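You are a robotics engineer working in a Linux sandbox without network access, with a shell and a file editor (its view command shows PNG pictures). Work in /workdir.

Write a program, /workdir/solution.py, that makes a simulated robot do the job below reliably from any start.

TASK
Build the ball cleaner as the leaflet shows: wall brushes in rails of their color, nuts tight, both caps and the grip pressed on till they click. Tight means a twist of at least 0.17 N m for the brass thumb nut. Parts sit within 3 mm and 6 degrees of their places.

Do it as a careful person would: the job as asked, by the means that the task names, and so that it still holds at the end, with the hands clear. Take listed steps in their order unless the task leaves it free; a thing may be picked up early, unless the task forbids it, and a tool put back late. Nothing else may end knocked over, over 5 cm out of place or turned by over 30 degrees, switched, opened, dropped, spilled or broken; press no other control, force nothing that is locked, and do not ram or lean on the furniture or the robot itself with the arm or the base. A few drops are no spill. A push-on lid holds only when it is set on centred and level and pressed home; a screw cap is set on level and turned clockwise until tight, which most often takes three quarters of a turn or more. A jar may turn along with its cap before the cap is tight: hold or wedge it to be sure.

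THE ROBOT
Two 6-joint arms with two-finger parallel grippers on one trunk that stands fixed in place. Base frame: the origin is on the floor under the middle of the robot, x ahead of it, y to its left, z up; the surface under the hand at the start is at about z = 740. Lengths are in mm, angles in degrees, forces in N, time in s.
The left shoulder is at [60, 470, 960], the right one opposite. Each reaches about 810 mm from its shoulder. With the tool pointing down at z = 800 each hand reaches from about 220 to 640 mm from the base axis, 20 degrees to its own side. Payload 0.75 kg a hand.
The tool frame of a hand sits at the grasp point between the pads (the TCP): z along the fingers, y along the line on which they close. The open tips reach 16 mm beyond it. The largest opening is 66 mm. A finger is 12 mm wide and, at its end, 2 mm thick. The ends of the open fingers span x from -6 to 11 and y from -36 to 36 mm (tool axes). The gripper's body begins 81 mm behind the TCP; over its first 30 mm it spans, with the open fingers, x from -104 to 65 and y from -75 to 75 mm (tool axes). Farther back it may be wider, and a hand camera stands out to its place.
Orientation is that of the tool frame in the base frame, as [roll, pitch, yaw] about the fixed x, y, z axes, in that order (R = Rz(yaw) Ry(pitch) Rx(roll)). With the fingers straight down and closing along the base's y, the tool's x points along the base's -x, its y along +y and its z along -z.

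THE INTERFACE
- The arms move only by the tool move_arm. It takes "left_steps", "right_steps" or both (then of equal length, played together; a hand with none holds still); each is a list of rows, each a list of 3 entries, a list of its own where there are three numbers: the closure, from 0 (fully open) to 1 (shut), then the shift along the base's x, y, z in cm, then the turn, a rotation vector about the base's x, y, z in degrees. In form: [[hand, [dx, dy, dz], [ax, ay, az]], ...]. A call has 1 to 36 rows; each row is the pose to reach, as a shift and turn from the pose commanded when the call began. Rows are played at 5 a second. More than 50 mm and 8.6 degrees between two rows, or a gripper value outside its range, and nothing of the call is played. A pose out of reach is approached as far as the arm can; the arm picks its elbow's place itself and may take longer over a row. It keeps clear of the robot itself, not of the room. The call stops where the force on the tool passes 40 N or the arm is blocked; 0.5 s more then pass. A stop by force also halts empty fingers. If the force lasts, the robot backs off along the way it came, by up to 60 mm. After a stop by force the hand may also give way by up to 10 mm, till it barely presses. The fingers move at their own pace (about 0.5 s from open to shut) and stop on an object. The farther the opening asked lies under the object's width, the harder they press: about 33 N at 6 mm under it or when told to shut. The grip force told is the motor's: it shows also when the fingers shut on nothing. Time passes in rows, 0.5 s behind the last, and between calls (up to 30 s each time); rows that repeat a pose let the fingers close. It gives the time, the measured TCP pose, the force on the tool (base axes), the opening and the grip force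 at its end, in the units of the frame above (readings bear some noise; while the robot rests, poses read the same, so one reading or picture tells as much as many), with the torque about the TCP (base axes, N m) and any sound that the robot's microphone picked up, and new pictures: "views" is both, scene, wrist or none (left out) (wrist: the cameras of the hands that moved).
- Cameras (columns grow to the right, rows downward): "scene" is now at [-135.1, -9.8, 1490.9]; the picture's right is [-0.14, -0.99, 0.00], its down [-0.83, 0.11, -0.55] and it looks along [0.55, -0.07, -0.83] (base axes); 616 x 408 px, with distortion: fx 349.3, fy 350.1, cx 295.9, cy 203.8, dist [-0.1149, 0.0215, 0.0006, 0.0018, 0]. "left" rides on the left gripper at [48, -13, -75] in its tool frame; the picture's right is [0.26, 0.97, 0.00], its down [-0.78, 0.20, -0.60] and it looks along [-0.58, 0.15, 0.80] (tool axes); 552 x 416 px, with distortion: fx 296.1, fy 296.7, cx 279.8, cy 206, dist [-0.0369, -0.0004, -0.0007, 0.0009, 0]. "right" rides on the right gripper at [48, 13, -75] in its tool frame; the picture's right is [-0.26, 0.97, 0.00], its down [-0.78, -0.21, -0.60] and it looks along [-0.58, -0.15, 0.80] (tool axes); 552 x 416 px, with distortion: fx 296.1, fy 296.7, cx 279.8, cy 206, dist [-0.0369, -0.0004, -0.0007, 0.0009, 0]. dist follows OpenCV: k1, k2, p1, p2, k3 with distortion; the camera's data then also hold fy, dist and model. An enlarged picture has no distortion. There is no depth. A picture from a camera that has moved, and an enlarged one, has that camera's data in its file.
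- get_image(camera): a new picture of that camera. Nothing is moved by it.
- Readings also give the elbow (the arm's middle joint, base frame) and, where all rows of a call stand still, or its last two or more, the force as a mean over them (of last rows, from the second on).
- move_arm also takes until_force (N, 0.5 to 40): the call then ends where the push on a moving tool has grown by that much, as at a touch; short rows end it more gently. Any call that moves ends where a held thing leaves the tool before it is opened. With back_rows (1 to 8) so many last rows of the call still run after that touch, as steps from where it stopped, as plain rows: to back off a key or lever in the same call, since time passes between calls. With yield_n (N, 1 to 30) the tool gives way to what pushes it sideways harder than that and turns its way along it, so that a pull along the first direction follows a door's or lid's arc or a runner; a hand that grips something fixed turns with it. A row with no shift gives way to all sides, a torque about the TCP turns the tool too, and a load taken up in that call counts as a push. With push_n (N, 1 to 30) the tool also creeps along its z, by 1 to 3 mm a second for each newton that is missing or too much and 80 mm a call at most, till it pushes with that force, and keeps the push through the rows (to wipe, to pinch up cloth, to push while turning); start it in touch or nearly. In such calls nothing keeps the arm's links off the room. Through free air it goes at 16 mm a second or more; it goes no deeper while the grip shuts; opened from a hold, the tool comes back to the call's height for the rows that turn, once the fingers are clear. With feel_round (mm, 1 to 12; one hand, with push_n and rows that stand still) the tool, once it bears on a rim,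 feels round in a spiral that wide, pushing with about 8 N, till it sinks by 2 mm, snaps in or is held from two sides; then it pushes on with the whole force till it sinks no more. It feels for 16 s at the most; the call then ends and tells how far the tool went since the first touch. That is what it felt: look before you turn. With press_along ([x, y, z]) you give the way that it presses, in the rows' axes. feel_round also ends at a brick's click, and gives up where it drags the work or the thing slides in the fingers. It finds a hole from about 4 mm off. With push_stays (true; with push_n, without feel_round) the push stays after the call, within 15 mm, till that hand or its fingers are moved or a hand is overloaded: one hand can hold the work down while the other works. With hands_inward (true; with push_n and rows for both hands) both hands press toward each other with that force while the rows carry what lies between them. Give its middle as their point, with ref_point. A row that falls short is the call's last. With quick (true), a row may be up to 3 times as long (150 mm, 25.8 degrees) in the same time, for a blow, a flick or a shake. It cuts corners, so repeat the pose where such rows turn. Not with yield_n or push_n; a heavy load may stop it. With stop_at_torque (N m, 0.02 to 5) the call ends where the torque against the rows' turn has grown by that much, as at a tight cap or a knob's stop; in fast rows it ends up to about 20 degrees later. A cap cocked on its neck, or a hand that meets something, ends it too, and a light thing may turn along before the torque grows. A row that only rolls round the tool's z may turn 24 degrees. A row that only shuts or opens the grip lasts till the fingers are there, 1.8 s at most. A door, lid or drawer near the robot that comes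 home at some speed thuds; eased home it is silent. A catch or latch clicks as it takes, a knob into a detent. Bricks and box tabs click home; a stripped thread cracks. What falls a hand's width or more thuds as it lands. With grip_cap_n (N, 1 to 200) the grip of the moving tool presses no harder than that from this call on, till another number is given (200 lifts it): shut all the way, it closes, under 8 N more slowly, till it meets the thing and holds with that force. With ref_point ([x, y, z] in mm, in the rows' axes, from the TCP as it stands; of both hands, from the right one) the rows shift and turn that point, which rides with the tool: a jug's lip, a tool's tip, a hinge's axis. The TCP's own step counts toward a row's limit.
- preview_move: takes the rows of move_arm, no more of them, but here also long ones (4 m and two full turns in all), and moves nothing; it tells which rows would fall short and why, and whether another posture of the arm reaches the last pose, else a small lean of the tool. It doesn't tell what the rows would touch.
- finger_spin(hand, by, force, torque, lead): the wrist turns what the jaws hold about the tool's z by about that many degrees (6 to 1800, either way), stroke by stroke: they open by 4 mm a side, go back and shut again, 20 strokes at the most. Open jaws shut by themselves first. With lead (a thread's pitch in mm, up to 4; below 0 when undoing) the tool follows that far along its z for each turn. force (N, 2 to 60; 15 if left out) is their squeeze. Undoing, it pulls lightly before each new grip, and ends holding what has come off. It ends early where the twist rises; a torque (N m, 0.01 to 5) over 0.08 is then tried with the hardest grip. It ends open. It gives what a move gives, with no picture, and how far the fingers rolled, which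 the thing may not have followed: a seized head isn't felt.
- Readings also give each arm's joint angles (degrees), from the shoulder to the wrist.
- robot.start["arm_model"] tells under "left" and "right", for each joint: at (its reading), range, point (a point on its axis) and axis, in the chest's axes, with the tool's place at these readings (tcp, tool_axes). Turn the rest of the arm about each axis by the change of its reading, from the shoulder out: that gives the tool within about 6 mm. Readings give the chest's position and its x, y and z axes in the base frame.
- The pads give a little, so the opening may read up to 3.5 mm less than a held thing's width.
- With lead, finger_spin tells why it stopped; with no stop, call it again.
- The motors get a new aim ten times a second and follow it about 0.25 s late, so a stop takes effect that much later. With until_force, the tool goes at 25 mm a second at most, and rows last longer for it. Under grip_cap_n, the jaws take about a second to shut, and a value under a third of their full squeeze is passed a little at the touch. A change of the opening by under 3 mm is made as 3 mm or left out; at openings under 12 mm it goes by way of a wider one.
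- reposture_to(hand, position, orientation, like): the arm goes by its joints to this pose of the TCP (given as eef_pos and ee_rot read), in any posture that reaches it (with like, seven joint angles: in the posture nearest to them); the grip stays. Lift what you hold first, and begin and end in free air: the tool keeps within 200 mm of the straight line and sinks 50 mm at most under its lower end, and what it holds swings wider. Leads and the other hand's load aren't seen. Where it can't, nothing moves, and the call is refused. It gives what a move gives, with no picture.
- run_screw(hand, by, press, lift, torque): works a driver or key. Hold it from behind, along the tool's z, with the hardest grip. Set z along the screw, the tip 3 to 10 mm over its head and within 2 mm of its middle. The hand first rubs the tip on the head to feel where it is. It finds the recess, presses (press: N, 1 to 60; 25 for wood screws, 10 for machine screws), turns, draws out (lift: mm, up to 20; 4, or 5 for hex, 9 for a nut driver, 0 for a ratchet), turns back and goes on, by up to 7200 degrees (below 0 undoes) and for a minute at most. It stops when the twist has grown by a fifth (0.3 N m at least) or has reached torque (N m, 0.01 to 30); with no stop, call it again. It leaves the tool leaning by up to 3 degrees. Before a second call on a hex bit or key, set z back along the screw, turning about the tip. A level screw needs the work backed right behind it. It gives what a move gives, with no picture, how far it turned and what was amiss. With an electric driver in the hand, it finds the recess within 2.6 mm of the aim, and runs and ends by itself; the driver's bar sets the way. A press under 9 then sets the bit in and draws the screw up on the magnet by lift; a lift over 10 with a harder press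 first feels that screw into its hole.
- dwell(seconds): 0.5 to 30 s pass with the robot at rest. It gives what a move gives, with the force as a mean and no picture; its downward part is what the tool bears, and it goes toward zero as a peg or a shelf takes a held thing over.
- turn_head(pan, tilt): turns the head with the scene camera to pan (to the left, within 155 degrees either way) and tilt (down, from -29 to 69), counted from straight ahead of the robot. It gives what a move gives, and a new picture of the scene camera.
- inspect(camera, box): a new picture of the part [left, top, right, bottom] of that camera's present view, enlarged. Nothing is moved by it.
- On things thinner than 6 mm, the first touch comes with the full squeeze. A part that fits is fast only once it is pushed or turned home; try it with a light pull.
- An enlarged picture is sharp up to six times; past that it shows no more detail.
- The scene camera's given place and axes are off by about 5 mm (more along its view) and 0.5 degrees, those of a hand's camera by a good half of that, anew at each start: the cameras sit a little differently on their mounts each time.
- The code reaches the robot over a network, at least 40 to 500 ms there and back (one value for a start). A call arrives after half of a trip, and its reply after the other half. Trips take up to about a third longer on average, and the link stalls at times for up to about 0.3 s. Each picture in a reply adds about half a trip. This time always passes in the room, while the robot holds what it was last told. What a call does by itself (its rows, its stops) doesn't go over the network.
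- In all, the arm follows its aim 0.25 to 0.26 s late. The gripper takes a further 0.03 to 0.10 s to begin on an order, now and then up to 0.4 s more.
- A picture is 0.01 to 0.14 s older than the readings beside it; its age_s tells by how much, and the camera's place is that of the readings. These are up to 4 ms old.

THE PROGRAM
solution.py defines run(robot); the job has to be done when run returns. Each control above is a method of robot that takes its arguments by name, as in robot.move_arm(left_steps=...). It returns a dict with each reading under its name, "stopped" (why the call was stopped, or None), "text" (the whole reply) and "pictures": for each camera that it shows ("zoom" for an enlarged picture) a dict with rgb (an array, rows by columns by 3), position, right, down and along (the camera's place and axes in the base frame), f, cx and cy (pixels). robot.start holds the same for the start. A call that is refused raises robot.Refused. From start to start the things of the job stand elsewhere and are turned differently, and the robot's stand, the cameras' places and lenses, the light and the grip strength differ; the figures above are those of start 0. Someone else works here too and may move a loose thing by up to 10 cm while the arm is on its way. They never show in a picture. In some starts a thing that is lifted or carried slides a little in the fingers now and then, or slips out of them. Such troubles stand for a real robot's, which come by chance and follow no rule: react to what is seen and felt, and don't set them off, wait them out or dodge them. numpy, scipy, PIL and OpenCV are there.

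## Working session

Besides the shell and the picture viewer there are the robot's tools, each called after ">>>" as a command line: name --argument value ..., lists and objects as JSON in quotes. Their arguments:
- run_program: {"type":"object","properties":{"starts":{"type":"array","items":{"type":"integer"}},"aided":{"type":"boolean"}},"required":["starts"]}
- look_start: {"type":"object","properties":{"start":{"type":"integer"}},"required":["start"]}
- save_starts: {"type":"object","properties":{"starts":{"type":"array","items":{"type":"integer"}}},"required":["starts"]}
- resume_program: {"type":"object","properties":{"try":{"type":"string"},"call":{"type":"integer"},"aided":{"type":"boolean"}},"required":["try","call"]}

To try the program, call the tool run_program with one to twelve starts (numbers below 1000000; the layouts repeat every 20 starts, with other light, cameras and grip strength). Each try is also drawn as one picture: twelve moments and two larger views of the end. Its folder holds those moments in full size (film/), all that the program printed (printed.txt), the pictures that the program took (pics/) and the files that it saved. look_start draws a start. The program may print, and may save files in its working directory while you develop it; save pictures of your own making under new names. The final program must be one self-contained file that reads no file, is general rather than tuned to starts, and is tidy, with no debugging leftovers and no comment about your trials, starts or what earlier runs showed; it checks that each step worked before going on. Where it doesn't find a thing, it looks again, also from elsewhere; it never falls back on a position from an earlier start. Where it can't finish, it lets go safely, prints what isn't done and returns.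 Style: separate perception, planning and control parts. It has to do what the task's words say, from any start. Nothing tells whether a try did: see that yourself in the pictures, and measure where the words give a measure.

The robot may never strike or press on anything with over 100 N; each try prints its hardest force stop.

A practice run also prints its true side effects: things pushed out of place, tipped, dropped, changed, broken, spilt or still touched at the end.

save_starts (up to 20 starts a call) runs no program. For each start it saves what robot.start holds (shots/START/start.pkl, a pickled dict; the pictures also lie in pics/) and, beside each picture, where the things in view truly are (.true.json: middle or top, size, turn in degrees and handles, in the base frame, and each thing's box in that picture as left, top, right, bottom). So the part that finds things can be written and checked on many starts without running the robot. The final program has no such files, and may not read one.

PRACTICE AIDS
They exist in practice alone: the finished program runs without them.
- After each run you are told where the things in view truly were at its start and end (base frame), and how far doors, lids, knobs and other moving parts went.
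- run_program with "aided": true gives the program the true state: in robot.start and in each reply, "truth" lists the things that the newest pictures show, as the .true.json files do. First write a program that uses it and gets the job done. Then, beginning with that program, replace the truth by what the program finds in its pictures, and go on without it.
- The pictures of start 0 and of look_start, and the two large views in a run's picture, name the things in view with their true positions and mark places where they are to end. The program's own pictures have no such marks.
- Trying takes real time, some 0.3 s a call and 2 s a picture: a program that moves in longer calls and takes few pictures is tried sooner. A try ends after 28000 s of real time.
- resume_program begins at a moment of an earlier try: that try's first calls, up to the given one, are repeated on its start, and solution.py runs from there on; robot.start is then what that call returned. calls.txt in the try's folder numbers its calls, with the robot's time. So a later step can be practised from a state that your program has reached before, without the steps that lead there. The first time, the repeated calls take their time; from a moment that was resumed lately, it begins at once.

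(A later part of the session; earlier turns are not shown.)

```bash
cd /workdir && cat src/f_control.py src/h_job.py
```

```text
# =============================================================================
# Control: moving two soft arms
# =============================================================================

FULL_SQUEEZE = 200


class Arm:
    """One arm: its readings, its estimated tool and camera, and the aim that its motors hold.

    A joint sags from its aim and rests anywhere within a friction band, so the aim has to lead it.
    Each move also scatters a little, so where the aim lies is learnt over several moves.
    """

    BAND = np.array([0.23, 0.74, 0.35, 0.04, 0.12, 0.17])
    SCATTER = 0.12
    SAG = np.array([0, 0.23, 0.2, 1.3, 1.3, 0]) / 100
    STIFFNESS = np.array([1.35, 3.9, 3.8, 0.8, 1.0, 0.25])
    READ_STIFFNESS = np.array([1.5, 2.0, 2.0, 0.45, 0.45, 0.25])
    REACH = 588.0

    def __init__(self, side, start, belief):
        self.side, self.sign = side, 1 if side == "left" else -1
        chest = pose(start["chest position"], np.transpose(start["chest axes"]))
        self.chain = Chain(start["arm_model"][side], chest)
        self.shoulder = self.chain.points[1]
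        # Whether the last joint counts clockwise or the other way, as seen along the fingers.
        self.sense = np.sign(self.chain.axes[5] @ self.chain.tool[:3, 2])
        self.linkage = Linkage(belief, self.chain, self.chain.rest)
        self.read(start)
        self.tool = Frame(belief, self.linkage, np.eye(4), spread(1.5, 1.5, 2, 0.5, 0.5, 0.5))
        mount = inverse(self.reading) @ Picture(start["pictures"][side]).read
        self.camera = Frame(belief, self.tool, mount, spread(3, 3, 3, 0.4, 0.4, 0.4))
        self.opening = self.width
        # The poses to which something has kept the tool from going.
        self.setbacks = []
        self.lose_aim()

    def read(self, reply):
        def value(name):
            return np.array(reply[f"{self.side}_{name}"], float)

        self.reading = pose(value("eef_pos"), Rotation.from_euler("xyz", value("ee_rot"), True).as_matrix())
        self.force, self.torque = value("force"), value("torque")
        self.width, self.squeeze = float(value("grip_width")), float(value("gripper_force"))
        rounded_joints = value("joint angles")[Chain.JOINTS]
        joints = self.chain.solve(self.reading, rounded_joints)
        self.joints = rounded_joints if joints is None else joints
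        self.linkage.read(self.joints)

    @property
    def closure(self):
        return float(np.clip(1 - self.opening / OPEN, 0, 1))

    @property
    def twist(self):
        """The torque with which the hand turns something clockwise."""
        return -self.torque @ self.reading[:3, 2]

    def lose_aim(self):
        """Guesses the aim anew after the robot has changed it by itself."""
        self.aim, self.unsure = self.joints + self.slack(), np.full(6, 0.4 ** 2)

    def learn_aim(self, moved, lead):
        """Takes in a free move: each joint that slid trails the aim by its lead."""
        slid = (np.abs(moved) > 0.1) & (np.abs(lead) > 0.01)
        slack = np.where(slid, lead, np.clip(self.aim - self.joints, -self.BAND, self.BAND))
        self.unsure = self.unsure + (0.02 + 0.01 * np.linalg.norm(moved[:5])) ** 2
        gain = self.unsure / (self.unsure + self.SCATTER ** 2)
        self.aim = self.aim + gain * (self.joints + slack - self.aim)
        self.unsure *= 1 - gain * slid

    def tool_at(self, joints):
        return self.chain.links(self.linkage.true_joints(joints))[0] @ self.tool.local

    def stretch(self, goal):
        """How far the wrist is from the shoulder with the tool at this pose."""
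        return np.linalg.norm(apply(goal, (0, 0, -200)) - self.shoulder)

    def bend(self, goal):
        """About how far the wrist is bent with the tool at this pose."""
        away, stretch = apply(goal, (0, 0, -200)) - self.shoulder, self.stretch(goal)
        upper, fore = np.linalg.norm(np.diff(self.chain.points[[1, 2, 4]], axis=0), axis=1)
        dip = np.arccos(np.clip((fore ** 2 + stretch ** 2 - upper ** 2) / (2 * fore * stretch), -1, 1)) \
            - np.arcsin(away[2] / stretch)
        forearm = np.r_[np.cos(dip) * away[:2] / np.linalg.norm(away[:2]), -np.sin(dip)]
        return np.degrees(np.arccos(np.clip(forearm @ goal[:3, 2], -1, 1)))

    def posture(self, goal, near=None):
        """Joint readings that put the tool truly at this pose, or None."""
        joints = self.linkage.solve(goal @ inverse(self.tool.local), self.chain.guess(goal) if near is None else near)
        if near is None and joints is not None:
            joints[5] = wrap(joints[5])
        low, high = self.chain.limits.T
        margin = 1 if near is None else -1
        return joints if joints is not None and np.all((joints > low + margin) & (joints < high - margin)) else None

    def line(self, goal, start=None, partly=False):
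        """Postures along a straight way of the tool from a posture to a pose, or `partly` as far as it goes."""
        way = [self.joints if start is None else start]
        first = self.tool_at(way[0])
        twist = pose_twist(inverse(first) @ goal)
        count = int(max(np.linalg.norm(twist[:3]) / 12, np.linalg.norm(twist[3:]) / 8)) + 1
        for share in np.arange(1, count + 1) / count:
            joints = self.posture(first @ twist_pose(share * twist), way[-1])
            if joints is None and not partly:
                raise Mishap(f"the {self.side} arm cannot reach {goal[:3, 3].round()}")
            way.append(way[-1] if joints is None else joints)
        return way

    def effort(self, way, speed):
        """How many rows each stretch of a way needs at a speed in mm for each row."""
        tools = [self.chain.links(joints)[0] for joints in way]
        steps = np.array([pose_twist(inverse(a) @ b) for a, b in zip(tools, tools[1:])])
        return np.maximum(np.linalg.norm(steps[:, :3], axis=1) / speed,
                          np.linalg.norm(steps[:, 3:], axis=1) / min(7.0, speed / 2.5)) + 1e-6

    def paced(self, way, speed):
        """One posture for each row, starting and ending gently."""
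        rows = np.r_[0, np.cumsum(self.effort(way, speed))]
        count = int(np.ceil(rows[-1] + 1.5))
        paces = np.minimum(1, np.minimum(np.arange(count) + 1, np.arange(count)[::-1] + 0.5) / 2)
        marks = np.cumsum(paces) / paces.sum() * rows[-1]
        return np.column_stack([np.interp(marks, rows, column) for column in np.transpose(way)])

    def leading(self, postures):
        """The aims that draw the joints through these postures against their friction."""
        aims, lead, resting = [], np.zeros(6), self.joints
        for joints in postures:
            moving = np.abs(joints - resting) > 0.05
            lead = np.where(moving, np.sign(joints - resting) * self.BAND, lead)
            resting = np.where(moving, joints, resting)
            aims.append(joints + lead)
        return aims

    def eased(self, aims):
        """Some aims, after as many more as it takes to get from the present aim to the first of them."""
        count = int(self.effort([self.aim, aims[0]], 40)[0])
        return [*np.linspace(self.aim, aims[0], count + 2)[1:-1], *aims]

    def straining(self, force):
        """How far the aim must lie beyond the joints to push with a force."""
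        tool, points, axes = self.chain.links(self.joints)
        bend = np.cross(axes, tool[:3, 3] - points) @ force / 1000 / self.STIFFNESS
        return bend + np.clip(bend, -self.BAND, self.BAND)

    def slack(self):
        """How far the aim lies from the joints, as the force reading tells."""
        points, axes = self.chain.links(self.joints)[1:]
        torques = np.r_[np.cross(axes, points[4] - points)[:3] @ self.force / 1000, axes[3:] @ self.torque]
        return -torques / self.READ_STIFFNESS

    def rows(self, aims):
        """The aims as rows of move_arm."""
        start, *tools = (self.chain.links(aim - self.SAG * self.chain.levers(aim))[0] for aim in [self.aim, *aims])
        return [[self.closure, ((tool - start)[:3, 3] / 10).tolist(),
                 turn_vector(tool[:3, :3] @ start[:3, :3].T).tolist()] for tool in tools]

    def lumps(self):
        """The arm and the hand as lumps that can hide things, with their poses."""
        points = self.chain.links(self.joints)[1]
        limbs = [(Wedge(np.vstack([points[a] + 38 * CUBE, points[b] + 38 * CUBE])), np.eye(4))
                 for a, b in ((1, 2), (2, 4))]
        return limbs + [(lump, self.tool.pose) for lump in PALM]


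class Body:
    """The robot's controls; every reply updates both arms and the count of parts that clicked home."""

    def __init__(self, robot, belief):
        self.robot = robot
        self.left, self.right = self.arms = [Arm(side, robot.start, belief) for side in ("left", "right")]
        self.clicks = 0

    def call(self, control, **arguments):
        try:
            reply = getattr(self.robot, control)(**arguments)
        except self.robot.Refused as refusal:
            raise Mishap(f"{control} was refused: {refusal}") from refusal
        if "left_eef_pos" in reply:
            for arm in self.arms:
                arm.read(reply)
        heard = str(reply.get("heard"))
        self.clicks += heard.count("snap") + heard.count("click") - heard.count("pop")
        return reply

    def play(self, tracks, **limits):
        """Plays a list of aims for each arm; returns why they were stopped, or None."""
        length = max(len(aims) for aims in tracks.values())
        tracks = {arm: list(aims) + [aims[-1]] * (length - len(aims)) for arm, aims in tracks.items()}
        first, stopped = 0, None
        while first < length and not stopped:
            last = min(length, first + 36)
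            reply = self.call("move_arm", **{f"{arm.side}_steps": arm.rows(aims[first:last])
                                             for arm, aims in tracks.items()}, **limits)
            stopped = reply["stopped"] or ("out of reach" if "out of reach" in reply["text"] else None)
            for arm, aims in tracks.items():
                arm.aim = aims[last - 1]
                if stopped:
                    arm.lose_aim()
            first = last
        return stopped

    def follow(self, ways, speed, free=True):
        """Draws the arms along ways of postures, through `free` air or not; returns why they were stopped."""
        tracks = {arm: arm.eased(arm.leading(arm.paced(way, speed))) for arm, way in ways.items()}
        before = {arm: arm.joints for arm in ways}
        stopped = self.play(tracks)
        if free and not stopped:
            for arm, way in ways.items():
                arm.learn_aim(arm.joints - before[arm], tracks[arm][-1] - way[-1])
        return stopped

    def strain(self, arm, aim):
        """Eases the aim of an arm that bears on something to a new one."""
        return self.play({arm: [*np.linspace(arm.aim, aim, 5)[1:], aim]})

    def grip(self, arm, opening):
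        """Opens or shuts a hand that stands still."""
        arm.opening = min(opening, OPEN)
        self.play({arm: [arm.aim] * 3}, grip_cap_n=FULL_SQUEEZE)

    def roll(self, arm, angle, pace=22, aim=None, **limits):
        """Waits for the fingers, takes up an aim and rolls to a clockwise angle; returns why it was stopped."""
        start = arm.aim if aim is None else aim
        end = np.r_[start[:5], arm.sense * angle]
        return self.play({arm: [arm.aim, *np.linspace(start, end, int(abs(end - start)[5] / pace) + 2)]}, **limits)


# =============================================================================
# The job: the leaflet's steps, each checked and tried again where needed
# =============================================================================

TRIES = 8
CRANK_SLACKS, CRANK_LIMIT = (2, 2.5, 3.5, 3.5), 4.5
# The tub may wander this far from the workplace before it is drawn back.
TUB_SLACK = 40


class Job:
    """Builds the ball cleaner; `fitted` lists the parts that are done, each with its step."""

    def __init__(self, robot):
        belief = Belief()
        self.body = Body(robot, belief)
        self.scene = Scene(self.body, belief)
        self.planner = Planner(self.body.arms, self.scene)
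        self.skills = Skills(self.body, self.scene)
        self.fitted = []

    def views(self, last):
        """Yields shots with the area to search in each: round a spot and all over, from the head and the hands."""
        for area in [Area(last, (130, 130))] + TILES:
            yield self.scene.zoom(on_table(area, 30), 25), area
        tub = self.scene.tub.pose[:2, 3]
        spots = [last, tub] + [tub + polar(140, angle) for angle in (0, 90, -90)] \
            + [board.pose[:2, 3] for board in self.scene.named("board")]
        for arm, goal, spot in self.planner.lookouts(spots):
            yield self.skills.peer(arm, goal), Area(spot, (110, 110))

    def find(self, thing, seats):
        """Clears the view, checks where all things are, and searches for one that is missing."""
        last = thing.pose[:2, 3]
        hints = [seat for seat in seats if np.linalg.norm(seat[:2, 3] - last) < 20]
        for survey in SURVEYS[:3]:
            self.skills.park()
            self.scene.survey(*survey)
            if thing.parent or any(self.scene.hunt(thing, *view, hints) for view in self.views(last)):
                return
        raise Halt(f"the {thing.name} is nowhere to be seen")

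    def persist(self, action, thing, *step):
        """Does something with a thing, for a step of the leaflet or not, and tries it again after a mishap."""
        mishap = None
        for _ in range(TRIES):
            try:
                if mishap or not thing.parent:
                    self.find(thing, self.planner.sitting_poses(thing, *step) if step else [])
                    self.fetch(self.scene.tub, TUB_SLACK)
                return action(thing, *step)
            except Mishap as trouble:
                print(f"Trouble: {trouble}.")
                mishap = trouble
        raise Halt(mishap)

    def empty_hands(self):
        """Sets down on the table what the hands hold."""
        for arm in self.body.arms:
            part = self.skills.held(arm)
            if part is not None:
                self.skills.set_down(arm, part, self.planner.place(arm, part, []))

    def fetch(self, tub, slack=12):
        """Draws the tub to the workplace if it is farther from there than `slack`; a long pull also turns it."""
        goal = self.scene.table.pose @ WORKPLACE
        for _ in range(3):
            distance = np.linalg.norm((tub.pose - goal)[:2, 3])
            if tub.parent and distance > slack:
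                self.empty_hands()
                arm, grasp = self.planner.hold(tub, self.planner.handles(distance))
                self.skills.drag(arm, tub, grasp, goal if distance > FAR else pose(goal[:3, 3], tub.pose[:3, :3]))

    def carry(self, part, step):
        """Takes a part to its seat, or to a stop on the way; a close look at it may end that early."""
        arm = self.skills.holder(part)
        if arm is None:
            try:
                arm, grasp = self.planner.pick(part, step)
            except Mishap:
                part.miss()
                raise
            self.skills.approach(arm, part, grasp)
            if self.planner.seat_of(part, step) \
                    or part.name == "rotor" and self.scene.realign(self.scene.hand_shot(arm), part):
                return
            self.skills.take(arm, part)
        place = self.planner.place(arm, part, self.planner.seats(part, step))
        if place.base is self.scene.table:
            self.skills.set_down(arm, part, place)
        else:
            clicks = self.body.clicks
            self.skills.insert(arm, part, place)
            part.fast = self.body.clicks > clicks
            self.skills.release(arm, part, place)

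    def press_home(self, part):
        """Presses a part on, and any other one that has come off meanwhile, until all have clicked."""
        pressed = list(dict.fromkeys([part] + [other for other, step in self.fitted[::-1] if step.finish == "pressed"]))
        for target in pressed[:1] + pressed:
            if self.body.clicks < len(pressed) and target.name == "grip":
                arm, grasp = self.planner.hold(target, swivels(target))
                self.skills.steer(arm, target, grasp, press=True)
            elif self.body.clicks < len(pressed):
                arm, grasp = self.planner.hold(target, pokes(target))
                self.skills.poke(arm, target, grasp)
        if self.body.clicks < len(pressed):
            raise Mishap(f"the {part.name} does not click")

    def point_crank(self, grip):
        """Turns the crank by its grip until it points as in the leaflet; once it is capped, only if it must."""
        capped = any(step.part == "shaft cap" for _, step in self.fitted)
        for slack in CRANK_SLACKS[2 * capped:]:
            if self.planner.crank_error(grip.parent) > slack:
                arm, grasp = self.planner.hold(grip, swivels(grip))
                self.skills.steer(arm, grip, grasp, press=False)
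        if self.planner.crank_error(grip.parent) > CRANK_LIMIT:
            raise Mishap("the crank does not point as in the leaflet")

    def fit(self, part, step):
        """Does what is still to do for a step."""
        for _ in range(5):
            if not part.fast and (self.skills.holder(part) or not self.planner.seat_of(part, step)):
                self.carry(part, step)
        if not part.fast:
            place = self.planner.seat_of(part, step)
            if place is None:
                raise Mishap(f"the {part.name} does not sit right")
            part.ride_on(place.base)
        if step.finish == "screwed":
            arm, grasp = self.planner.hold(part, SPINS)
            place = min(self.planner.seats(part, step), key=lambda place: np.linalg.norm(place.offset_of(part)))
            self.skills.screw(arm, part, grasp, place)
        if step.finish == "pressed":
            self.press_home(part)
        if part.name == "grip":
            self.point_crank(part)

    def do(self, step):
        spare = [part for part in self.scene.kit
                 if part.name == step.part and all(part is not other for other, _ in self.fitted)]
        part = max(spare, key=lambda part: part.pose[0, 3] if part.parent else 0)
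        self.persist(self.fit, part, step)
        self.fitted.append((part, step))

    def prepare(self):
        """Finds the kit, from more sides as long as something is missing, and brings the tub within reach."""
        for arm in self.body.arms:
            self.scene.calibrate(arm, Picture(self.body.robot.start["pictures"][arm.side]))
        self.skills.park()
        for survey in SURVEYS:
            self.scene.survey(*survey)
            if not self.scene.missing:
                break
        self.persist(self.fetch, self.scene.tub)

    def check(self):
        """Points the crank anew and presses its cap anew if they need it, and looks the cleaner over."""
        for part, step in self.fitted[-2:]:
            self.persist(self.fit, part, step)
        self.skills.park()
        shot = self.scene.review(self.scene.tub)
        gone = [part.name for part, _ in self.fitted[::-1] if self.scene.measure(shot, part) is False]
        if gone:
            raise Halt(f"not to be seen in its place: {', '.join(gone)}")

    def build(self):
        self.prepare()
        for step in LEAFLET:
            self.do(step)
        self.check()

    def wind_up(self):
        """Sets down what is still held, and takes the hands out of the way."""
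        for _ in range(3):
            try:
                self.empty_hands()
                self.skills.park()
                return
            except Halt as trouble:
                print(f"Trouble: {trouble}.")


def run(robot):
    job = Job(robot)
    try:
        job.build()
        print("The ball cleaner is built.")
    except Halt as reason:
        job.wind_up()
        print(f"Stopped: {reason}.")
        for step in LEAFLET[len(job.fitted):]:
            print(f"Not done: the {step.part}.")
```

```bash
cd /workdir && cat src/g_skills.py
```

```text
# =============================================================================
# Control: moves that are guided by pictures
# =============================================================================

# Sideways offsets at which a part is tried on its seat, one after another.
PROBES = np.array([(0, 0)] * 3 + [polar(0.8 + 0.11 * i, 137.5 * i) for i in range(15)])
# The crank's square is also tried at these turns.
PROBE_TURNS = np.diff([0, 0, 0, 0, 5, -5, 0, 10, -10, 5, -5, 0, 15, -15, 0, 20, -20, 10, 0])
CRANK_PLAY = spread(0.3, 0.3, 0.5, 2, 0.3, 3)
PRESS_FORCES = (10, 15, 19, 23, 28, 33)
ROLL, STROKES, DROP_PER_STROKE, NUT_SQUEEZE = 160, 14, 0.9, 22
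# In N m: the rise that ends a stroke, the twist that is aimed at, and the least that is tight beyond the friction.
NUT_RISE, NUT_TWIST, NUT_TIGHT = 0.19, 0.39, 0.3
NEAREST_AIM = 222.0
CLEARANCE = 22.0


class Skills:
    """Carrying, taking, setting in, pressing and screwing, on top of the arms and the scene."""

    def __init__(self, body, scene):
        self.body, self.scene = body, scene

    def held(self, arm):
        return next((thing for thing in self.scene.things if thing.parent is arm.tool), None)

    def holder(self, part):
        return next((arm for arm in self.body.arms if part.parent is arm.tool), None)

    def outline(self, arm):
        """Points of the fingertips and of what they hold, in the tool's frame."""
        tips = np.array([(3, side * (arm.width / 2 + 3), 17) for side in (-1, 1)])
        part = self.held(arm)
        return tips if part is None else np.vstack([tips, apply(inverse(arm.tool.pose), part.corners)])

    def bulk(self, arm):
        return np.vstack([self.outline(arm), PALM_CORNERS])

    def raised(self, arm, goal, lowest):
        """A pose over `goal` with all of the hand and its load above a height, drawn in to stay in reach."""
        goal = lifted(goal, max(0, lowest - apply(goal, self.bulk(arm))[:, 2].min()))
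        while arm.stretch(goal) > arm.REACH:
            inward = (arm.shoulder - apply(goal, (0, 0, -200))) * (1, 1, 0)
            goal = pose(3 * inward / np.linalg.norm(inward)) @ goal
        return goal

    def route(self, arm, goal):
        """Postures that take the hand up, over all that stands on its way, and down to a pose."""
        end = arm.posture(goal)
        if end is None:
            raise Mishap(f"the {arm.side} arm cannot reach {goal[:3, 3].round()}")
        swept = np.vstack([apply(arm.tool_at(joints), self.bulk(arm)) for joints in np.linspace(arm.joints, end, 20)])
        lowest = self.scene.table.pose[2, 3] + CLEARANCE
        for thing in self.scene.things:
            corners = thing.corners
            near = np.all((swept > corners.min(0) - 45)[:, :2] & (swept < corners.max(0) + 45)[:, :2], axis=1)
            if thing.parent is not arm.tool and np.any(near & (swept[:, 2] < corners[:, 2].max() + 60)):
                lowest = max(lowest, corners[:, 2].max() + CLEARANCE)
        rise = arm.line(self.raised(arm, arm.tool.pose, lowest), partly=True)
        sink = arm.line(self.raised(arm, goal, lowest), end, partly=True)[::-1]
        middle = [arm.posture(self.raised(arm, arm.tool_at(joints), lowest), joints)
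                  for joints in np.linspace(rise[-1], sink[0], 16)[1:-1]]
        return rise + [joints for joints in middle if joints is not None] + sink

    def parking(self, arms):
        """Ways to the side of the table for those of some arms that are not there."""
        goals = {arm: hand_pose((340, arm.sign * 540, 960)) for arm in arms}
        return {arm: self.route(arm, goal) for arm, goal in goals.items()
                if np.linalg.norm((arm.tool.pose - goal)[:3, 3]) > 60}

    def move(self, ways, speed=32, free=True):
        """Follows ways, and checks that nothing stopped the arms and that they still hold their loads."""
        stopped = self.body.follow(ways, speed, free) if ways else None
        for arm in ways:
            part = self.held(arm)
            if part is not None and (arm.width < part.grasp.width - 6 or "left the tool" in str(stopped)):
                part.lose()
                raise Mishap(f"the {part.name} slipped out of the fingers")
        if stopped:
            for arm, way in ways.items():
                arm.setbacks.append(arm.tool_at(way[-1]))
            raise Mishap(f"a move was stopped: {stopped}")

    def park(self):
        """Lets go of what the hands only pinch, and takes them out of the way."""
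        for arm in self.body.arms:
            if self.held(arm) is None and arm.opening < arm.width - 1:
                self.body.grip(arm, arm.width + 10)
        self.move(self.parking(self.body.arms))

    def travel(self, arm, goal):
        """Takes a hand to a pose, with the other one out of its way."""
        ways = self.parking([other for other in self.body.arms if other is not arm])
        if arm.sign * goal[1, 3] < 120:
            self.move(ways)
            ways = {}
        self.move({arm: self.route(arm, goal), **ways})

    def settle(self, arm, goal, within=1.0, tries=3):
        """Goes straight to a pose and trims until the fingertips and their load are there within some mm."""
        points = self.outline(arm)
        for _ in range(tries):
            miss = apply(goal, points) - apply(arm.tool.pose, points)
            if np.linalg.norm(miss * (1, 1, 0.4), axis=1).max() < within:
                return
            self.move({arm: arm.line(goal)}, 12)
            if (arm.tool.pose - goal)[2, 3] > 3 and arm.force[2] > 9:
                arm.lose_aim()
                arm.setbacks.append(goal)
                raise Mishap("something is in the way")

    def rise(self, arm, height):
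        self.move({arm: arm.line(self.raised(arm, lifted(arm.tool.pose, height), 0), partly=True)}, 12)

    def look(self, arm, *things, twice=False):
        """Measures things with what they stand on; the head looks too if asked, at wide loads, and in doubt."""
        base, target, load = things[0].root, things[-1], self.held(arm)
        order = list(dict.fromkeys([base, *self.scene.turning_with(things[0]), *things]))
        shot = self.scene.hand_shot(arm)
        views = [{thing: self.scene.measure(shot, thing) for thing in order}]
        if twice or False in (views[0][base], views[0][target]) or target is load and load.size > 200:
            shot = self.scene.zoom(np.vstack([thing.corners for thing in order]))
            views.append({thing: self.scene.measure(shot, thing) for thing in order})
        if base is self.scene.tub and not views[0][base] and views[-1][base] is False:
            raise Mishap("the tub is not where it was")
        if not any(view[target] for view in views) and any(view[target] is False for view in views):
            if target is load:
                load.loosen(load.doubt)
            else:
                target.miss()
            raise Mishap(f"the {target.name} is not where it was")

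    def peer(self, arm, goal):
        """A picture from an empty hand at a pose."""
        arm.opening = OPEN
        self.travel(arm, goal)
        shot = self.scene.hand_shot(arm)
        for base in self.scene.things:
            if base.name in BASES:
                self.scene.measure(shot, base)
        return shot

    def approach(self, arm, thing, grasp):
        """Brings the fingers just over a thing, looking at it on the way."""
        arm.opening = grasp.opening
        above = np.clip(thing.top - (thing.pose @ grasp.frame)[2, 3], -6, 14) + 12
        self.travel(arm, lifted(thing.pose @ grasp.tool, above + 25))
        self.look(arm, thing)
        self.settle(arm, lifted(thing.pose @ grasp.tool, above), 1.5)
        self.look(arm, thing)
        thing.grasp = grasp

    def holding(self, arm, thing):
        """Tells whether shut fingers are as far apart as a thing is wide."""
        return abs(arm.width + 1.3 - thing.grasp.width) < 4

    def pinch(self, arm, thing):
        """Shuts the fingers on a thing that they have approached."""
        self.settle(arm, thing.pose @ thing.grasp.tool, 1.2)
        self.body.grip(arm, 0)
        thing.root.loosen(standing(1.5, 0.5))
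        if not self.holding(arm, thing):
            thing.miss()
            arm.setbacks.append(arm.tool.pose)
            raise Mishap(f"the fingers missed the {thing.name}")

    def take(self, arm, part):
        """Takes a part and lifts it straight up, off what holds it."""
        self.pinch(arm, part)
        part.ride_on(arm.tool)
        grasp = part.grasp
        part.doubt = carried(grasp.frame, spread(3, 0.3, 3, 1, 6, 2))
        part.loosen(carried(grasp.frame, spread(0.7, 3, 0.7, 3, 1.5, 3 if grasp.flat else 1)))
        off = pose_twist(inverse(grasp.frame) @ grasp.tool @ part.local @ grasp.frame)
        fixed = [1, 3, 5] if grasp.flat else [1, 3]
        part.constrain(adjoint(inverse(grasp.frame))[fixed], -off[fixed], [0.25, 0.7, 1.0][:len(fixed)])
        arm.unsure += 0.15 ** 2
        self.rise(arm, 28)
        self.look(arm, part)

    def lower(self, arm, part, place, aside=(0, 0)):
        """Lowers a held part in short steps, so that it never bears hard on anything; returns its offset."""
        lowest = place.leave - 3
        while True:
            height = max(place.offset_of(part)[2] - 7, lowest)
            self.move({arm: arm.line(place.tool_for(part, height, aside))}, 5, free=False)
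            offset = place.offset_of(part)
            if offset[2] > height + (2.2 if arm.force[2] > 4.5 else 5.5) or height == lowest:
                return offset

    def insert(self, arm, part, place):
        """Brings a held part over its seat and down into it; where it catches, it is lifted and tried anew."""
        self.travel(arm, place.tool_for(part, place.entry + HOVER))
        part.loosen(0.03 * part.doubt)
        self.look(arm, place.base, part)
        height, drift = place.entry, np.zeros(2)
        for count, probe in enumerate(PROBES):
            if part.name == "crank":
                place.base.shift(upright(yaw=PROBE_TURNS[count]))
            inside = height < place.entry - 4
            aside = probe if inside else probe - drift
            self.move({arm: arm.line(place.tool_for(part, height + (2.5 if inside else 6.5), aside))}, 12)
            if count % 3 == 0:
                part.loosen(0.03 * part.doubt if count else 0)
                self.look(arm, place.base, part, twice=count > 0)
            if not inside:
                self.move({arm: arm.line(place.tool_for(part, height + 2.5, aside))}, 12)
            offset = self.lower(arm, part, place, aside)
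            if offset[2] < place.leave + 2.5:
                return
            height = min(offset[2], place.entry + 3)
            drift += (np.clip(offset[:2] - aside, -1.5, 1.5) - drift) / (count + 2)
        raise Mishap(f"the {part.name} does not go in")

    def set_down(self, arm, part, place):
        """Lays a held part on the table."""
        self.travel(arm, place.tool_for(part, 25))
        self.look(arm, part)
        self.settle(arm, place.tool_for(part, 7), 1.5)
        self.lower(arm, part, place)
        self.release(arm, part, place)
        part.doubt = carried(pose(rotation=place.seat[:3, :3].T), standing(4, 3))

    def back_off(self, arm, thing):
        """Opens the fingers round a thing, rises clear of it and looks at it."""
        self.body.grip(arm, thing.grasp.width + 8)
        self.rise(arm, min(thing.top - apply(arm.tool.pose, PINCH)[2], 20) + 25)
        self.look(arm, thing)

    def release(self, arm, part, place):
        """Lets go of a part at a place, and measures how it sits."""
        yaw = 2 if part.period else 0.01
        sitting = lifted(place.seat, 0 if part.fast else place.rest)
        part.put(place.base, sitting, spread(0.7, 0.7, 2 + (place.leave - place.rest) / 4, 1, 1, yaw))
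        part.doubt = spread(2, 2, 4 + place.leave / 2, 3, 3, 2.5 * yaw)
        part.root.loosen(standing(0.7, 0.3))
        self.back_off(arm, part)
        play = min(2, 100 / part.size)
        part.doubt = CRANK_PLAY if part.name == "crank" else spread(0.5, 0.5, 0.5, play, play, min(play, yaw))

    def bear_down(self, arm, part, touch):
        """Pushes straight down from a pose, harder and harder, until a part clicks home."""
        clicks = self.body.clicks
        self.move({arm: arm.line(lifted(touch, -2))}, 5, free=False)
        for force in PRESS_FORCES:
            posture = arm.line(lifted(touch, (arm.tool.pose - touch)[2, 3]))[-1]
            if self.body.clicks > clicks or self.body.strain(arm, posture + arm.straining((0, 0, -force))):
                break
        part.fast |= self.body.clicks > clicks
        self.body.strain(arm, arm.joints)
        part.root.loosen(standing(0.7, 0.3))

    def poke(self, arm, part, grasp):
        """Presses on the top of a part with shut fingers."""
        self.approach(arm, part, grasp)
        touch = part.pose @ grasp.tool
        self.settle(arm, lifted(touch, 4), 0.8)
        self.bear_down(arm, part, touch)
        part.loosen(spread(0.5, 0.5, 3, 1, 1, 0.01))
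        self.rise(arm, 25)

    def steer(self, arm, grip, grasp, press):
        """Pinches the grip, presses it down its pin if told to, and points the crank as in the leaflet."""
        self.approach(arm, grip, grasp)
        self.pinch(arm, grip)
        crank, rotor = grip.parent, grip.parent.parent
        if press:
            self.bear_down(arm, grip, arm.tool.pose)
            grip.shift(pose((0, 0, CRANK_TOP - grip.local[2, 3])))
        rotor.shift(upright(yaw=-yaw_of(rotor.local @ crank.local)))
        for _ in range(2):
            self.move({arm: arm.line(grip.pose @ grasp.tool)}, 5, free=False)
        rotor.loosen(spread(0.3, 0.3, 0.3, 1, 1, 2))
        crank.loosen(spread(0.3, 0.3, 0.5, 1.5, 0.5, 1))
        grip.loosen(spread(0.2, 0.2, 1.5, 0.5, 0.5, 0.01))
        self.back_off(arm, grip)

    def stroke(self, arm, nut, place):
        """Rolls the open hand back round a nut, and turns the nut on; tells whether it began to hold against that."""
        arm.opening = nut.grasp.width + 10
        self.body.roll(arm, -ROLL, grip_cap_n=FULL_SQUEEZE)
        self.look(arm, nut)
        height = np.clip(place.offset_of(nut)[2], 0, place.leave)
        yaw = yaw_of(inverse(place.pose) @ arm.tool.pose @ inverse(nut.grasp.tool))
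        goal = place.pose @ upright(z=height, yaw=yaw) @ nut.grasp.tool
        self.settle(arm, goal, 0.8, 2)
        arm.opening = 0
        sinking = arm.leading(arm.line(lifted(goal, -1.5)))[-1]
        stopped = self.body.roll(arm, ROLL, 18, sinking, grip_cap_n=NUT_SQUEEZE, stop_at_torque=NUT_RISE)
        nut.shift(pose((0, 0, -min(height, DROP_PER_STROKE))))
        nut.loosen(spread(0.1, 0.1, 0.7, 0.3, 0.3, 0.01))
        nut.root.loosen(standing(1, 0.5))
        return bool(stopped) or arm.twist > NUT_RISE + 0.05 or not self.holding(arm, nut)

    def wrench(self, arm, nut):
        """Takes a nut anew and twists it in small steps, past a pair of its flats; returns the greatest torque."""
        self.back_off(arm, nut)
        self.approach(arm, nut, nut.grasp)
        self.pinch(arm, nut)
        twists = [0]
        while twists[-1] < NUT_TWIST and self.holding(arm, nut) and (len(twists) < 11 or twists[-1] > max(twists[:-1])):
            self.body.roll(arm, arm.sense * arm.aim[5] + 5)
            twists.append(arm.twist)
        self.body.strain(arm, arm.joints)
        return max(twists)

    def screw(self, arm, nut, grasp, place):
        """Turns a nut down its stud in strokes of the wrist, and makes it tight."""
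        nut.fast = True
        self.approach(arm, nut, grasp)
        tight = any(self.stroke(arm, nut, place) and self.wrench(arm, nut) > NUT_TIGHT for _ in range(STROKES))
        self.back_off(arm, nut)
        if not tight or place.offset_of(nut)[2] > 3:
            raise Mishap(f"the {nut.name} does not get tight")

    def draw(self, arm, tool):
        """Draws what the fingers pinch to a pose, leading it by as much as it lags, and lets the arm go slack."""
        lag = np.zeros(6)
        for _ in range(4):
            aims = [joints + lag for joints in arm.paced(arm.line(tool), 12)]
            aims = [aim for aim in aims if arm.chain.links(aim)[0][0, 3] > NEAREST_AIM]
            if not aims or self.body.play({arm: aims}) or np.linalg.norm((arm.tool.pose - tool)[:2, 3]) < 5:
                break
            lag = 0.9 * (arm.aim - arm.joints)
        self.body.strain(arm, arm.joints)

    def drag(self, arm, tub, grasp, goal):
        """Slides the tub over the table."""
        self.approach(arm, tub, grasp)
        self.pinch(arm, tub)
        self.draw(arm, goal @ grasp.tool)
        moved = inverse(tub.parent.pose) @ arm.tool.pose @ inverse(grasp.tool)
        tub.put(tub.parent, upright(*moved[:2, 3], 0, yaw_of(moved)), standing(8, 6))
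        self.back_off(arm, tub)
```

```bash
cd /workdir && cat dev/h2.py dev/s10.py dev/y4.py dev/y2.py dev/harness.py dev/common.py; ls runs | tail -24
```

```text
# offline hunts with a pick: python3 dev/h2.py NAME RUN:n:x:y:half ...
import time
src=open('/workdir/dev/h1.py').read(); exec(src[:src.index("if __name__")])
name=sys.argv[1]
for arg in sys.argv[2:]:
    d,n,x,y,h=arg.split(':'); n,x,y,h=int(n),int(x),int(y),int(h); D,M=load('runs/'+d)
    job=scene_at(D,M,n,name); sc=job.scene; thing=[t for t in sc.kit if t.name==name][0]
    for t in sc.things:
        if t.name in ('floor brush','rotor','lid') and np.linalg.norm((t.pose-sc.tub.pose)[:2,3])<30: t.parent=sc.tub; t.local=inverse(sc.tub.pose)@sc.table.pose@t.local
    shot=Shot(picture(M,n),sc.head); t0=time.time(); sc.good_score=0.84
    found=sc.sightings(shot,thing,Area(np.array([x,y]),(h,h)),all_stances(thing))
    print(arg,f'{time.time()-t0:.0f}s',' | '.join(f"{s.score:.2f} {(s.ground@s.stance.rest)[:3,3].round()} t{tilt_of(s.ground@s.stance.rest):.0f}" for s in found[:4]))
    if sc.accept(thing,found):
        print('  ->',thing.pose[:3,3].round(1),round(yaw_of(thing.pose)),round(tilt_of(thing.pose)),f'{time.time()-t0:.0f}s')
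        try:
            step=[s for s in LEAFLET if s.part==name][0]; arm,g=job.planner.pick(thing,step); print('  pick',arm.side,g.frame[:3,3].round(),round(yaw_of(g.frame)),'lean',round(180-tilt_of(g.tool)),'direct',bool(job.planner.direct(thing,job.planner.seats(thing,step))),f'{time.time()-t0:.0f}s')
        except Halt as e: print('  ',e)
exec(open('dev/replay.py').read())
src=open('dev/harness.py').read(); exec(src[src.index('def truth_pose'):src.index('def dev_run')])
class Still(Replay):
    def inspect(s, camera, box):
        c=[i for i in range(2,8) if s.log[i]['name']=='inspect']
        return s.reply(min(c,key=lambda i:np.abs(np.array(s.log[i]['args']['box'])-box).sum()))
    def reply(s,i):
        r=Replay.reply(s,i)
        for p in (r.get('pictures') or {}).values():
            v=p['rgb'].astype(np.float32)
            if s.gain is None:
                pic=Picture(p)
                class C: pose=pic.read
                s.gain=1 if not s.level else s.level/table_colour(Shot(pic,C)).mean()*s.cast
            m=v.mean(2,keepdims=True); v=m+(v-m)*s.sat
            p['rgb']=np.clip(v*s.gain,0,255).astype(np.uint8)
        return r
_accept=Scene.accept
def accept(self,thing,sightings):
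    r=_accept(self,thing,sightings); top=sorted(sightings,key=lambda s:-s.score)
    other=[s.score for s in top if np.linalg.norm((s.ground-top[0].ground)[:3,3])>15]
    OUT.append((top[0].score if top else 0,other[0] if other else -1,thing.name[:9])); return r
Scene.accept=accept
for arg in sys.argv[1:]:
    run_,level=arg.split(':'); run_='runs/'+run_; rng=np.random.default_rng(int(level)+len(run_))
    OUT=[]; rb=Still(run_); rb.level=float(level); rb.gain=None; rb.cast=1+0.03*rng.standard_normal(3); rb.sat=rng.uniform(.9,1.1) if rb.level else 1; job=Job(rb); sc=job.scene; t0=time.time()
    job.body.call('move_arm'); sc.survey(*SURVEYS[0])
    k=int(run_.split('start')[1])%20; tr=json.load(open(glob.glob(f'shots/{k}/pics/*scene.true.json')[0]))['things']
    errs=[]
    for t in tr:
        n,T=truth_pose(t)
        if n and sc.named(n):
            b=min(sc.named(n),key=lambda o:np.linalg.norm((o.pose-T)[:2,3])); errs.append((np.linalg.norm((b.pose-T)[:2,3]),abs(wrap(yaw_of(inverse(T)@b.pose),b.period)) if b.period else 0,n))
    print(arg,sc.white.round(),f'{time.time()-t0:.0f}s missing',[t.name for t in sc.missing],'worst',[f'{e[2]} {e[0]:.0f}mm {e[1]:.0f}d' for e in (max(errs),max(errs,key=lambda e:e[1]))],'low',', '.join(f'{n} {a:.2f}' for a,b,n in sorted(OUT)[:4]),flush=True)
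def main(robot):
    k = layout(robot); job = Job(robot); say('layout', k); CAP[0] = 1100
    rng = np.random.default_rng(int(abs(robot.start['left_force'][0] * 1000 + robot.start['right_force'][1] * 100)) + k)
    job.prepare()
    for step in steps('floor brush', 'rotor', 'seal ring', 'lid'):
        if step.part in ('lid', 'seal ring'): DROPS[step.part] = [int(rng.integers(6, 22))]
        t0 = robot.time; say('######## STEP', step.part)
        try:
            job.do(step); print('OK', step.part, round(robot.time - t0))
        except Halt as h:
            say('GIVEN UP', h); print('GIVEN UP', step.part, h); job.wind_up()
    finish(job)
TRIES = 6
JOBS = []
_job = Job.__init__
def job_init(self, robot): _job(self, robot); JOBS.append(self)
Job.__init__ = job_init
_do = Job.do
def do(self, step):
    say('######## STEP', step.part); _do(self, step)
Job.do = do
def main(robot):
    CAP[0] = 1700
    final_run(robot)
    print('time', robot.time); finish(JOBS[0])
# ---- development harness ----
import pickle, os, sys, time as _time, json, traceback
np.set_printoptions(precision=2, suppress=True, linewidth=170)
LOG = []
CAP = [1e9]
class TimeUp(Exception): pass
class Recorder:
    def __init__(s, robot):
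        s._r = robot; s.start = robot.start; s.Refused = robot.Refused; s.n = 0; s.time = robot.start.get('time'); s.truth = robot.start.get('truth')
    def __getattr__(s, name):
        def f(**kw):
            if s.time > CAP[0]: raise TimeUp()
            r = getattr(s._r, name)(**kw); s.n += 1; s.time = r.get('time', s.time); s.truth = r.get('truth', s.truth)
            LOG.append(dict(n=s.n, name=name, args=kw, reply={k: ({c: {a: b for a, b in p.items() if a != 'rgb'} for c, p in v.items()} if k == 'pictures' else v) for k, v in r.items()}))
            extra = [l for l in r['text'].splitlines() if not l.startswith(('time', 'left_', 'right_', 'chest', 'head', 'left joints', 'right joints', 'stops so far'))]
            if name not in ('inspect', 'get_image', 'turn_head') and (extra or r['stopped']): say('   >>', name, r['stopped'], '||', ' | '.join(extra)[:700])
            return r
        return f
REC = None
_out = []
def say(*a):
    _out.append(f"[{REC.n} {REC.time}] " + ' '.join(str(x) for x in a))
def overlay(pic, members, T, bl, col, im=None, scale=2):
    if im is None: im = cv2.resize(np.ascontiguousarray(pic.rgb[:, :, ::-1]), None, fx=scale, fy=scale, interpolation=cv2.INTER_CUBIC)
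    o = Outline(pic, members, T, bl, limit=1500)
    if len(o):
        for u, v in pic.project(apply(T, o.points)):
            cv2.circle(im, (int(((u + .5) * scale - .5) * 4), int(((v + .5) * scale - .5) * 4)), 4, col, -1, cv2.LINE_AA, 2)
    return im
_match = Scene.match
_ims = {}
FITS = []
def match(self, shot, frame, members, blockers, least, doubt=None):
    t0 = _time.process_time()
    prior = frame.seen_from(shot.camera)[0]
    f = _match(self, shot, frame, members, blockers, least, doubt)
    name = getattr(frame, 'name', 'fingers'); cam = 'scene' if shot.camera is self.head else [a.side for a in self.body.arms if a.camera is shot.camera][0]
    tw = pose_twist(inverse(prior) @ f.pose)
    say(f"  fit {cam} {name}{'+' if len(members) > 1 else ''} share {f.share:.2f} n {f.count} twist {tw.round(1)} {_time.process_time() - t0:.1f}s", '' if f.share >= least else 'REJECTED')
    key = f"{REC.n:03d}_{cam}"
    im = overlay(shot.picture, members, f.pose, blockers, ((255, 0, 255) if len(members) > 1 else (0, 255, 255)) if f.share >= least else (0, 0, 255), _ims.get(key))
    _ims.clear(); _ims[key] = im
    cv2.imwrite(f"o_{key}.jpg", im, [cv2.IMWRITE_JPEG_QUALITY, 88])
    FITS.append(dict(n=REC.n, cam=cam, name=name, pose=f.pose, cov=f.cov, share=f.share, joints={a.side: a.joints for a in self.body.arms}, aim={a.side: a.aim for a in self.body.arms}, width={a.side: a.width for a in self.body.arms}, world=frame.pose, campose=shot.camera.pose, group=len(members)))
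    return f
Scene.match = match
def truth_pose(t):
    yaw = t['yaw'] + 90; c = np.array(t['centre'], float); n = t['name']
    name = {'ball cleaner tub': 'tub', 'round floor brush': 'floor brush', 'paddle rotor': 'rotor', 'teal bushing': 'bushing', 'ball cleaner lid': 'lid', 'crank arm': 'crank', 'brass thumb nut': 'nut', 'green port cap': 'port cap', 'black shaft cap': 'shaft cap', 'red crank grip': 'grip'}.get(n, n)
    if 'grip' in n: name = 'grip'
    if name not in KINDS: return None, None
    m = KINDS[name].model; mid = (m.low + m.high) / 2
    if name == 'rotor': mid = np.array([-10.2, 0, 44])
    T = upright(0, 0, 0, yaw); T[:3, 3] = c - apply(T, mid)
    return name, T
def dev_run(robot, main):
    global REC
    REC = Recorder(robot)
    try: main(REC)
    except TimeUp: say('TIME UP')
    except BaseException as e:
        say('EXC', traceback.format_exc()[-1500:]); print(traceback.format_exc()[-600:])
    finally:
        pickle.dump(dict(log=LOG, fits=FITS, start={k: v for k, v in robot.start.items() if k != 'pictures'}), open('log.pkl', 'wb'))
        open('say.txt', 'w').write('\n'.join(_out) + '\n')
_follow = Body.follow
def follow(self, ways, speed, free=True):
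    r = _follow(self, ways, speed, free)
    for a, w in ways.items():
        say(f"move {a.side[0]} by {(a.tool_at(w[-1]) - a.tool_at(w[0]))[:3,3].round(1)} off {(a.tool.pose - a.tool_at(w[-1]))[:3,3].round(1)} Fz {a.force[2]} w {a.width}" + ('' if free else ' C'))
    return r
Body.follow = follow
_grip = Body.grip
def grip(self, a, opening):
    _grip(self, a, opening); say('grip', a.side, a.opening, '->', a.width, a.squeeze, a.force)
Body.grip = grip
_strain = Body.strain
def strain(self, a, aim):
    r = _strain(self, a, aim); say('  strain', a.tool.pose[:3, 3].round(1), 'F', a.force, 'T', a.torque, 'w', a.width, 'clicks', self.clicks); return r
Body.strain = strain
_roll = Body.roll
def roll(self, a, angle, *b, **k):
    r = _roll(self, a, angle, *b, **k); say('  ROLL to', round(angle, 1), 'STOP' if r else '', 'J7', a.joints[5].round(1), 'aim', a.aim[5].round(1), 'pos', a.tool.pose[:3, 3].round(1), 'F', a.force, 'T', a.torque, 'w', a.width, a.squeeze); return r
Body.roll = roll
def truths():
    out = []
    for t in REC.truth or []:
        n, T = truth_pose(t)
        if n: out.append((n, T, t))
    return out
def say_truth(scene, *names):
    T = truths(); tub = [p for n, p, _ in T if n == 'tub']
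    for n, p, t in T:
        if n in names:
            q = inverse(tub[0]) @ p if tub and n != 'tub' else p
            if n == 'tub' or not tub or np.linalg.norm(q[:2, 3]) < 130: say('   TRUTH', n, q[:3, 3].round(1), round(yaw_of(q), 1), {k: v for k, v in t.items() if k not in ('name', 'centre', 'yaw', 'box', 'camera', 'size')})
_lower = Skills.lower
def lower(self, arm, part, place, aside=(0, 0)):
    say('  before lower', pose_twist(inverse(place.pose) @ part.pose).round(1), 'aside', np.round(aside, 1))
    h = _lower(self, arm, part, place, aside)
    say('  LOWERED', part.name, h.round(1), pose_twist(inverse(place.pose) @ part.pose)[3:].round(1), 'F', arm.force)
    return h
Skills.lower = lower
_approach = Skills.approach
def approach(self, arm, part, grasp):
    t = part.pose @ grasp.tool
    say('===== APPROACH', part.name, arm.side, grasp.frame[:3, 3].round(), 'yaw', round(yaw_of(grasp.frame)), 'lean', round(180 - tilt_of(grasp.tool)), 'tilt', round(180 - tilt_of(t)), 'w', grasp.width, 'at', part.pose[:3, 3].round())
    _approach(self, arm, part, grasp)
Skills.approach = approach
_take = Skills.take
def take(self, arm, part):
    _take(self, arm, part); say('  in hand', pose_twist(part.grasp.tool @ part.local).round(1))
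Skills.take = take
_release = Skills.release
def release(self, arm, part, place):
    try: _release(self, arm, part, place)
    finally:
        say('  RELEASED', part.name, pose_twist(inverse(place.pose) @ part.pose).round(1)); say_truth(self.scene, part.name, 'rotor' if place.base is not part.root else '')
Skills.release = release
_steer = Skills.steer
def steer(self, arm, grip, grasp, press):
    crank = grip.parent
    try: _steer(self, arm, grip, grasp, press)
    finally:
        say('  STEERED', press, 'clicks', self.body.clicks, 'crank', pose_twist(inverse(self.scene.tub.pose) @ crank.pose).round(1), 'grip', pose_twist(grip.local).round(1)); say_truth(self.scene, 'rotor', 'crank', 'grip')
Skills.steer = steer
_screw = Skills.screw
def screw(self, arm, nut, grasp, place):
    try: _screw(self, arm, nut, grasp, place)
    finally: say('  SCREWED', place.offset_of(nut).round(1)); say_truth(self.scene, 'nut', 'tub', 'lid')
_wrench = Skills.wrench
def wrench(self, arm, nut):
    r = _wrench(self, arm, nut); say('  WRENCHED', round(r, 2)); say_truth(self.scene, 'nut'); return r
Skills.wrench = wrench
Skills.screw = screw
_drag = Skills.drag
def drag(self, arm, tub, grasp, goal):
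    _drag(self, arm, tub, grasp, goal); say('  DRAGGED', tub.pose[:3, 3].round(1), round(yaw_of(tub.pose), 1)); say_truth(self.scene, 'tub')
Skills.drag = drag
_survey = Scene.survey
def survey(self, *a):
    t0 = _time.process_time(); _survey(self, *a)
    say('SURVEY', f'{_time.process_time() - t0:.0f}s', 'missing', [t.name for t in self.missing], '; '.join(f"{t.name} {t.pose[:3, 3].round()} {yaw_of(t.pose):.0f}" for t in self.things if not t.rides_on(self.tub)))
Scene.survey = survey
_accept = Scene.accept
def accept(self, thing, sightings):
    top = sorted(sightings, key=lambda s: -s.score)[:4]
    say('  SIGHT', thing.name, ' | '.join(f"{s.score:.2f} {s.ground[:3, 3].round()} y{yaw_of(s.ground):.0f} t{tilt_of(s.stance.rest):.0f}" for s in top))
    return _accept(self, thing, sightings)
Scene.accept = accept
_realign = Scene.realign
def realign(self, shot, thing):
    r = _realign(self, shot, thing); say('  REALIGN', r); return r
Scene.realign = realign
_mishap = Halt.__init__
def mishap(self, *a):
    _mishap(self, *a); say('MISHAP' if isinstance(self, Mishap) else 'HALT', *a)
Halt.__init__ = mishap
def layout(robot):
    d = [np.abs(np.array(pickle.load(open(f'/workdir/shots/{i}/start.pkl', 'rb'))['left_eef_pos']) - robot.start['left_eef_pos']).sum() for i in range(20)]
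    return int(np.argmin(d))
def steps(*names):
    return [next(s for s in LEAFLET if s.part == n) for n in names]
def finish(job):
    job.skills.park(); tub = job.scene.tub; job.scene.measure(job.scene.zoom(np.vstack([tub.corners, tub.corners + 50 * UP])), tub); say_truth(job.scene, *KIT)
final_run = run
def run(robot): dev_run(robot, main)
DROPS = {}
_insert0 = Skills.insert
def insert0(self, arm, part, place):
    if DROPS.get(part.name):
        share = DROPS[part.name].pop(0)
        self.move(self.parking([o for o in self.body.arms if o is not arm]))
        aims = arm.leading(arm.paced(self.route(arm, place.tool_for(part, place.entry + HOVER)), 32)); n = min(share, len(aims) - 2)
        rows = arm.rows(aims[:n + 2])
        for r in rows[n - 1:]: r[0] = float(max(0, 1 - (part.grasp.width + 8) / 66))
        self.body.call('move_arm', **{f'{arm.side}_steps': rows}); arm.lose_aim(); self.body.grip(arm, 0)
        say('DEV DROP', part.name, 'from', part.pose[:3, 3].round()); part.lose()
        raise Mishap(f'the {part.name} was let go')
    _insert0(self, arm, part, place)
Skills.insert = insert0
_hunt = Scene.hunt
def hunt(self, thing, shot, area, hints):
    t0 = _time.process_time(); r = _hunt(self, thing, shot, area, hints)
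    say('  HUNT', thing.name, np.round(area.middle), r, thing.pose[:3, 3].round(1), 'tilt', round(tilt_of(thing.pose)), f'{_time.process_time() - t0:.0f}s')
    for n, p, t in truths():
        if n == thing.name and np.linalg.norm(p[:2, 3] - area.middle) < 220: say('    TRUE', {k: v for k, v in t.items() if k not in ('box', 'camera')})
    return r
Scene.hunt = hunt
_set_down = Skills.set_down
def set_down(self, arm, part, place):
    say('  SET DOWN', part.name, place.pose[:3, 3].round(), 'tilt', round(tilt_of(place.pose))); _set_down(self, arm, part, place)
Skills.set_down = set_down
023_start108
023_start109
023_start110
023_start111
029_start319
029_start324
029_start326
029_start336
029_start345
029_start347
029_start353
029_start355
029_start376
029_start387
029_start396
029_start397
030_start112
030_start113
030_start114
030_start115
030_start116
030_start117
030_start118
030_start119
```

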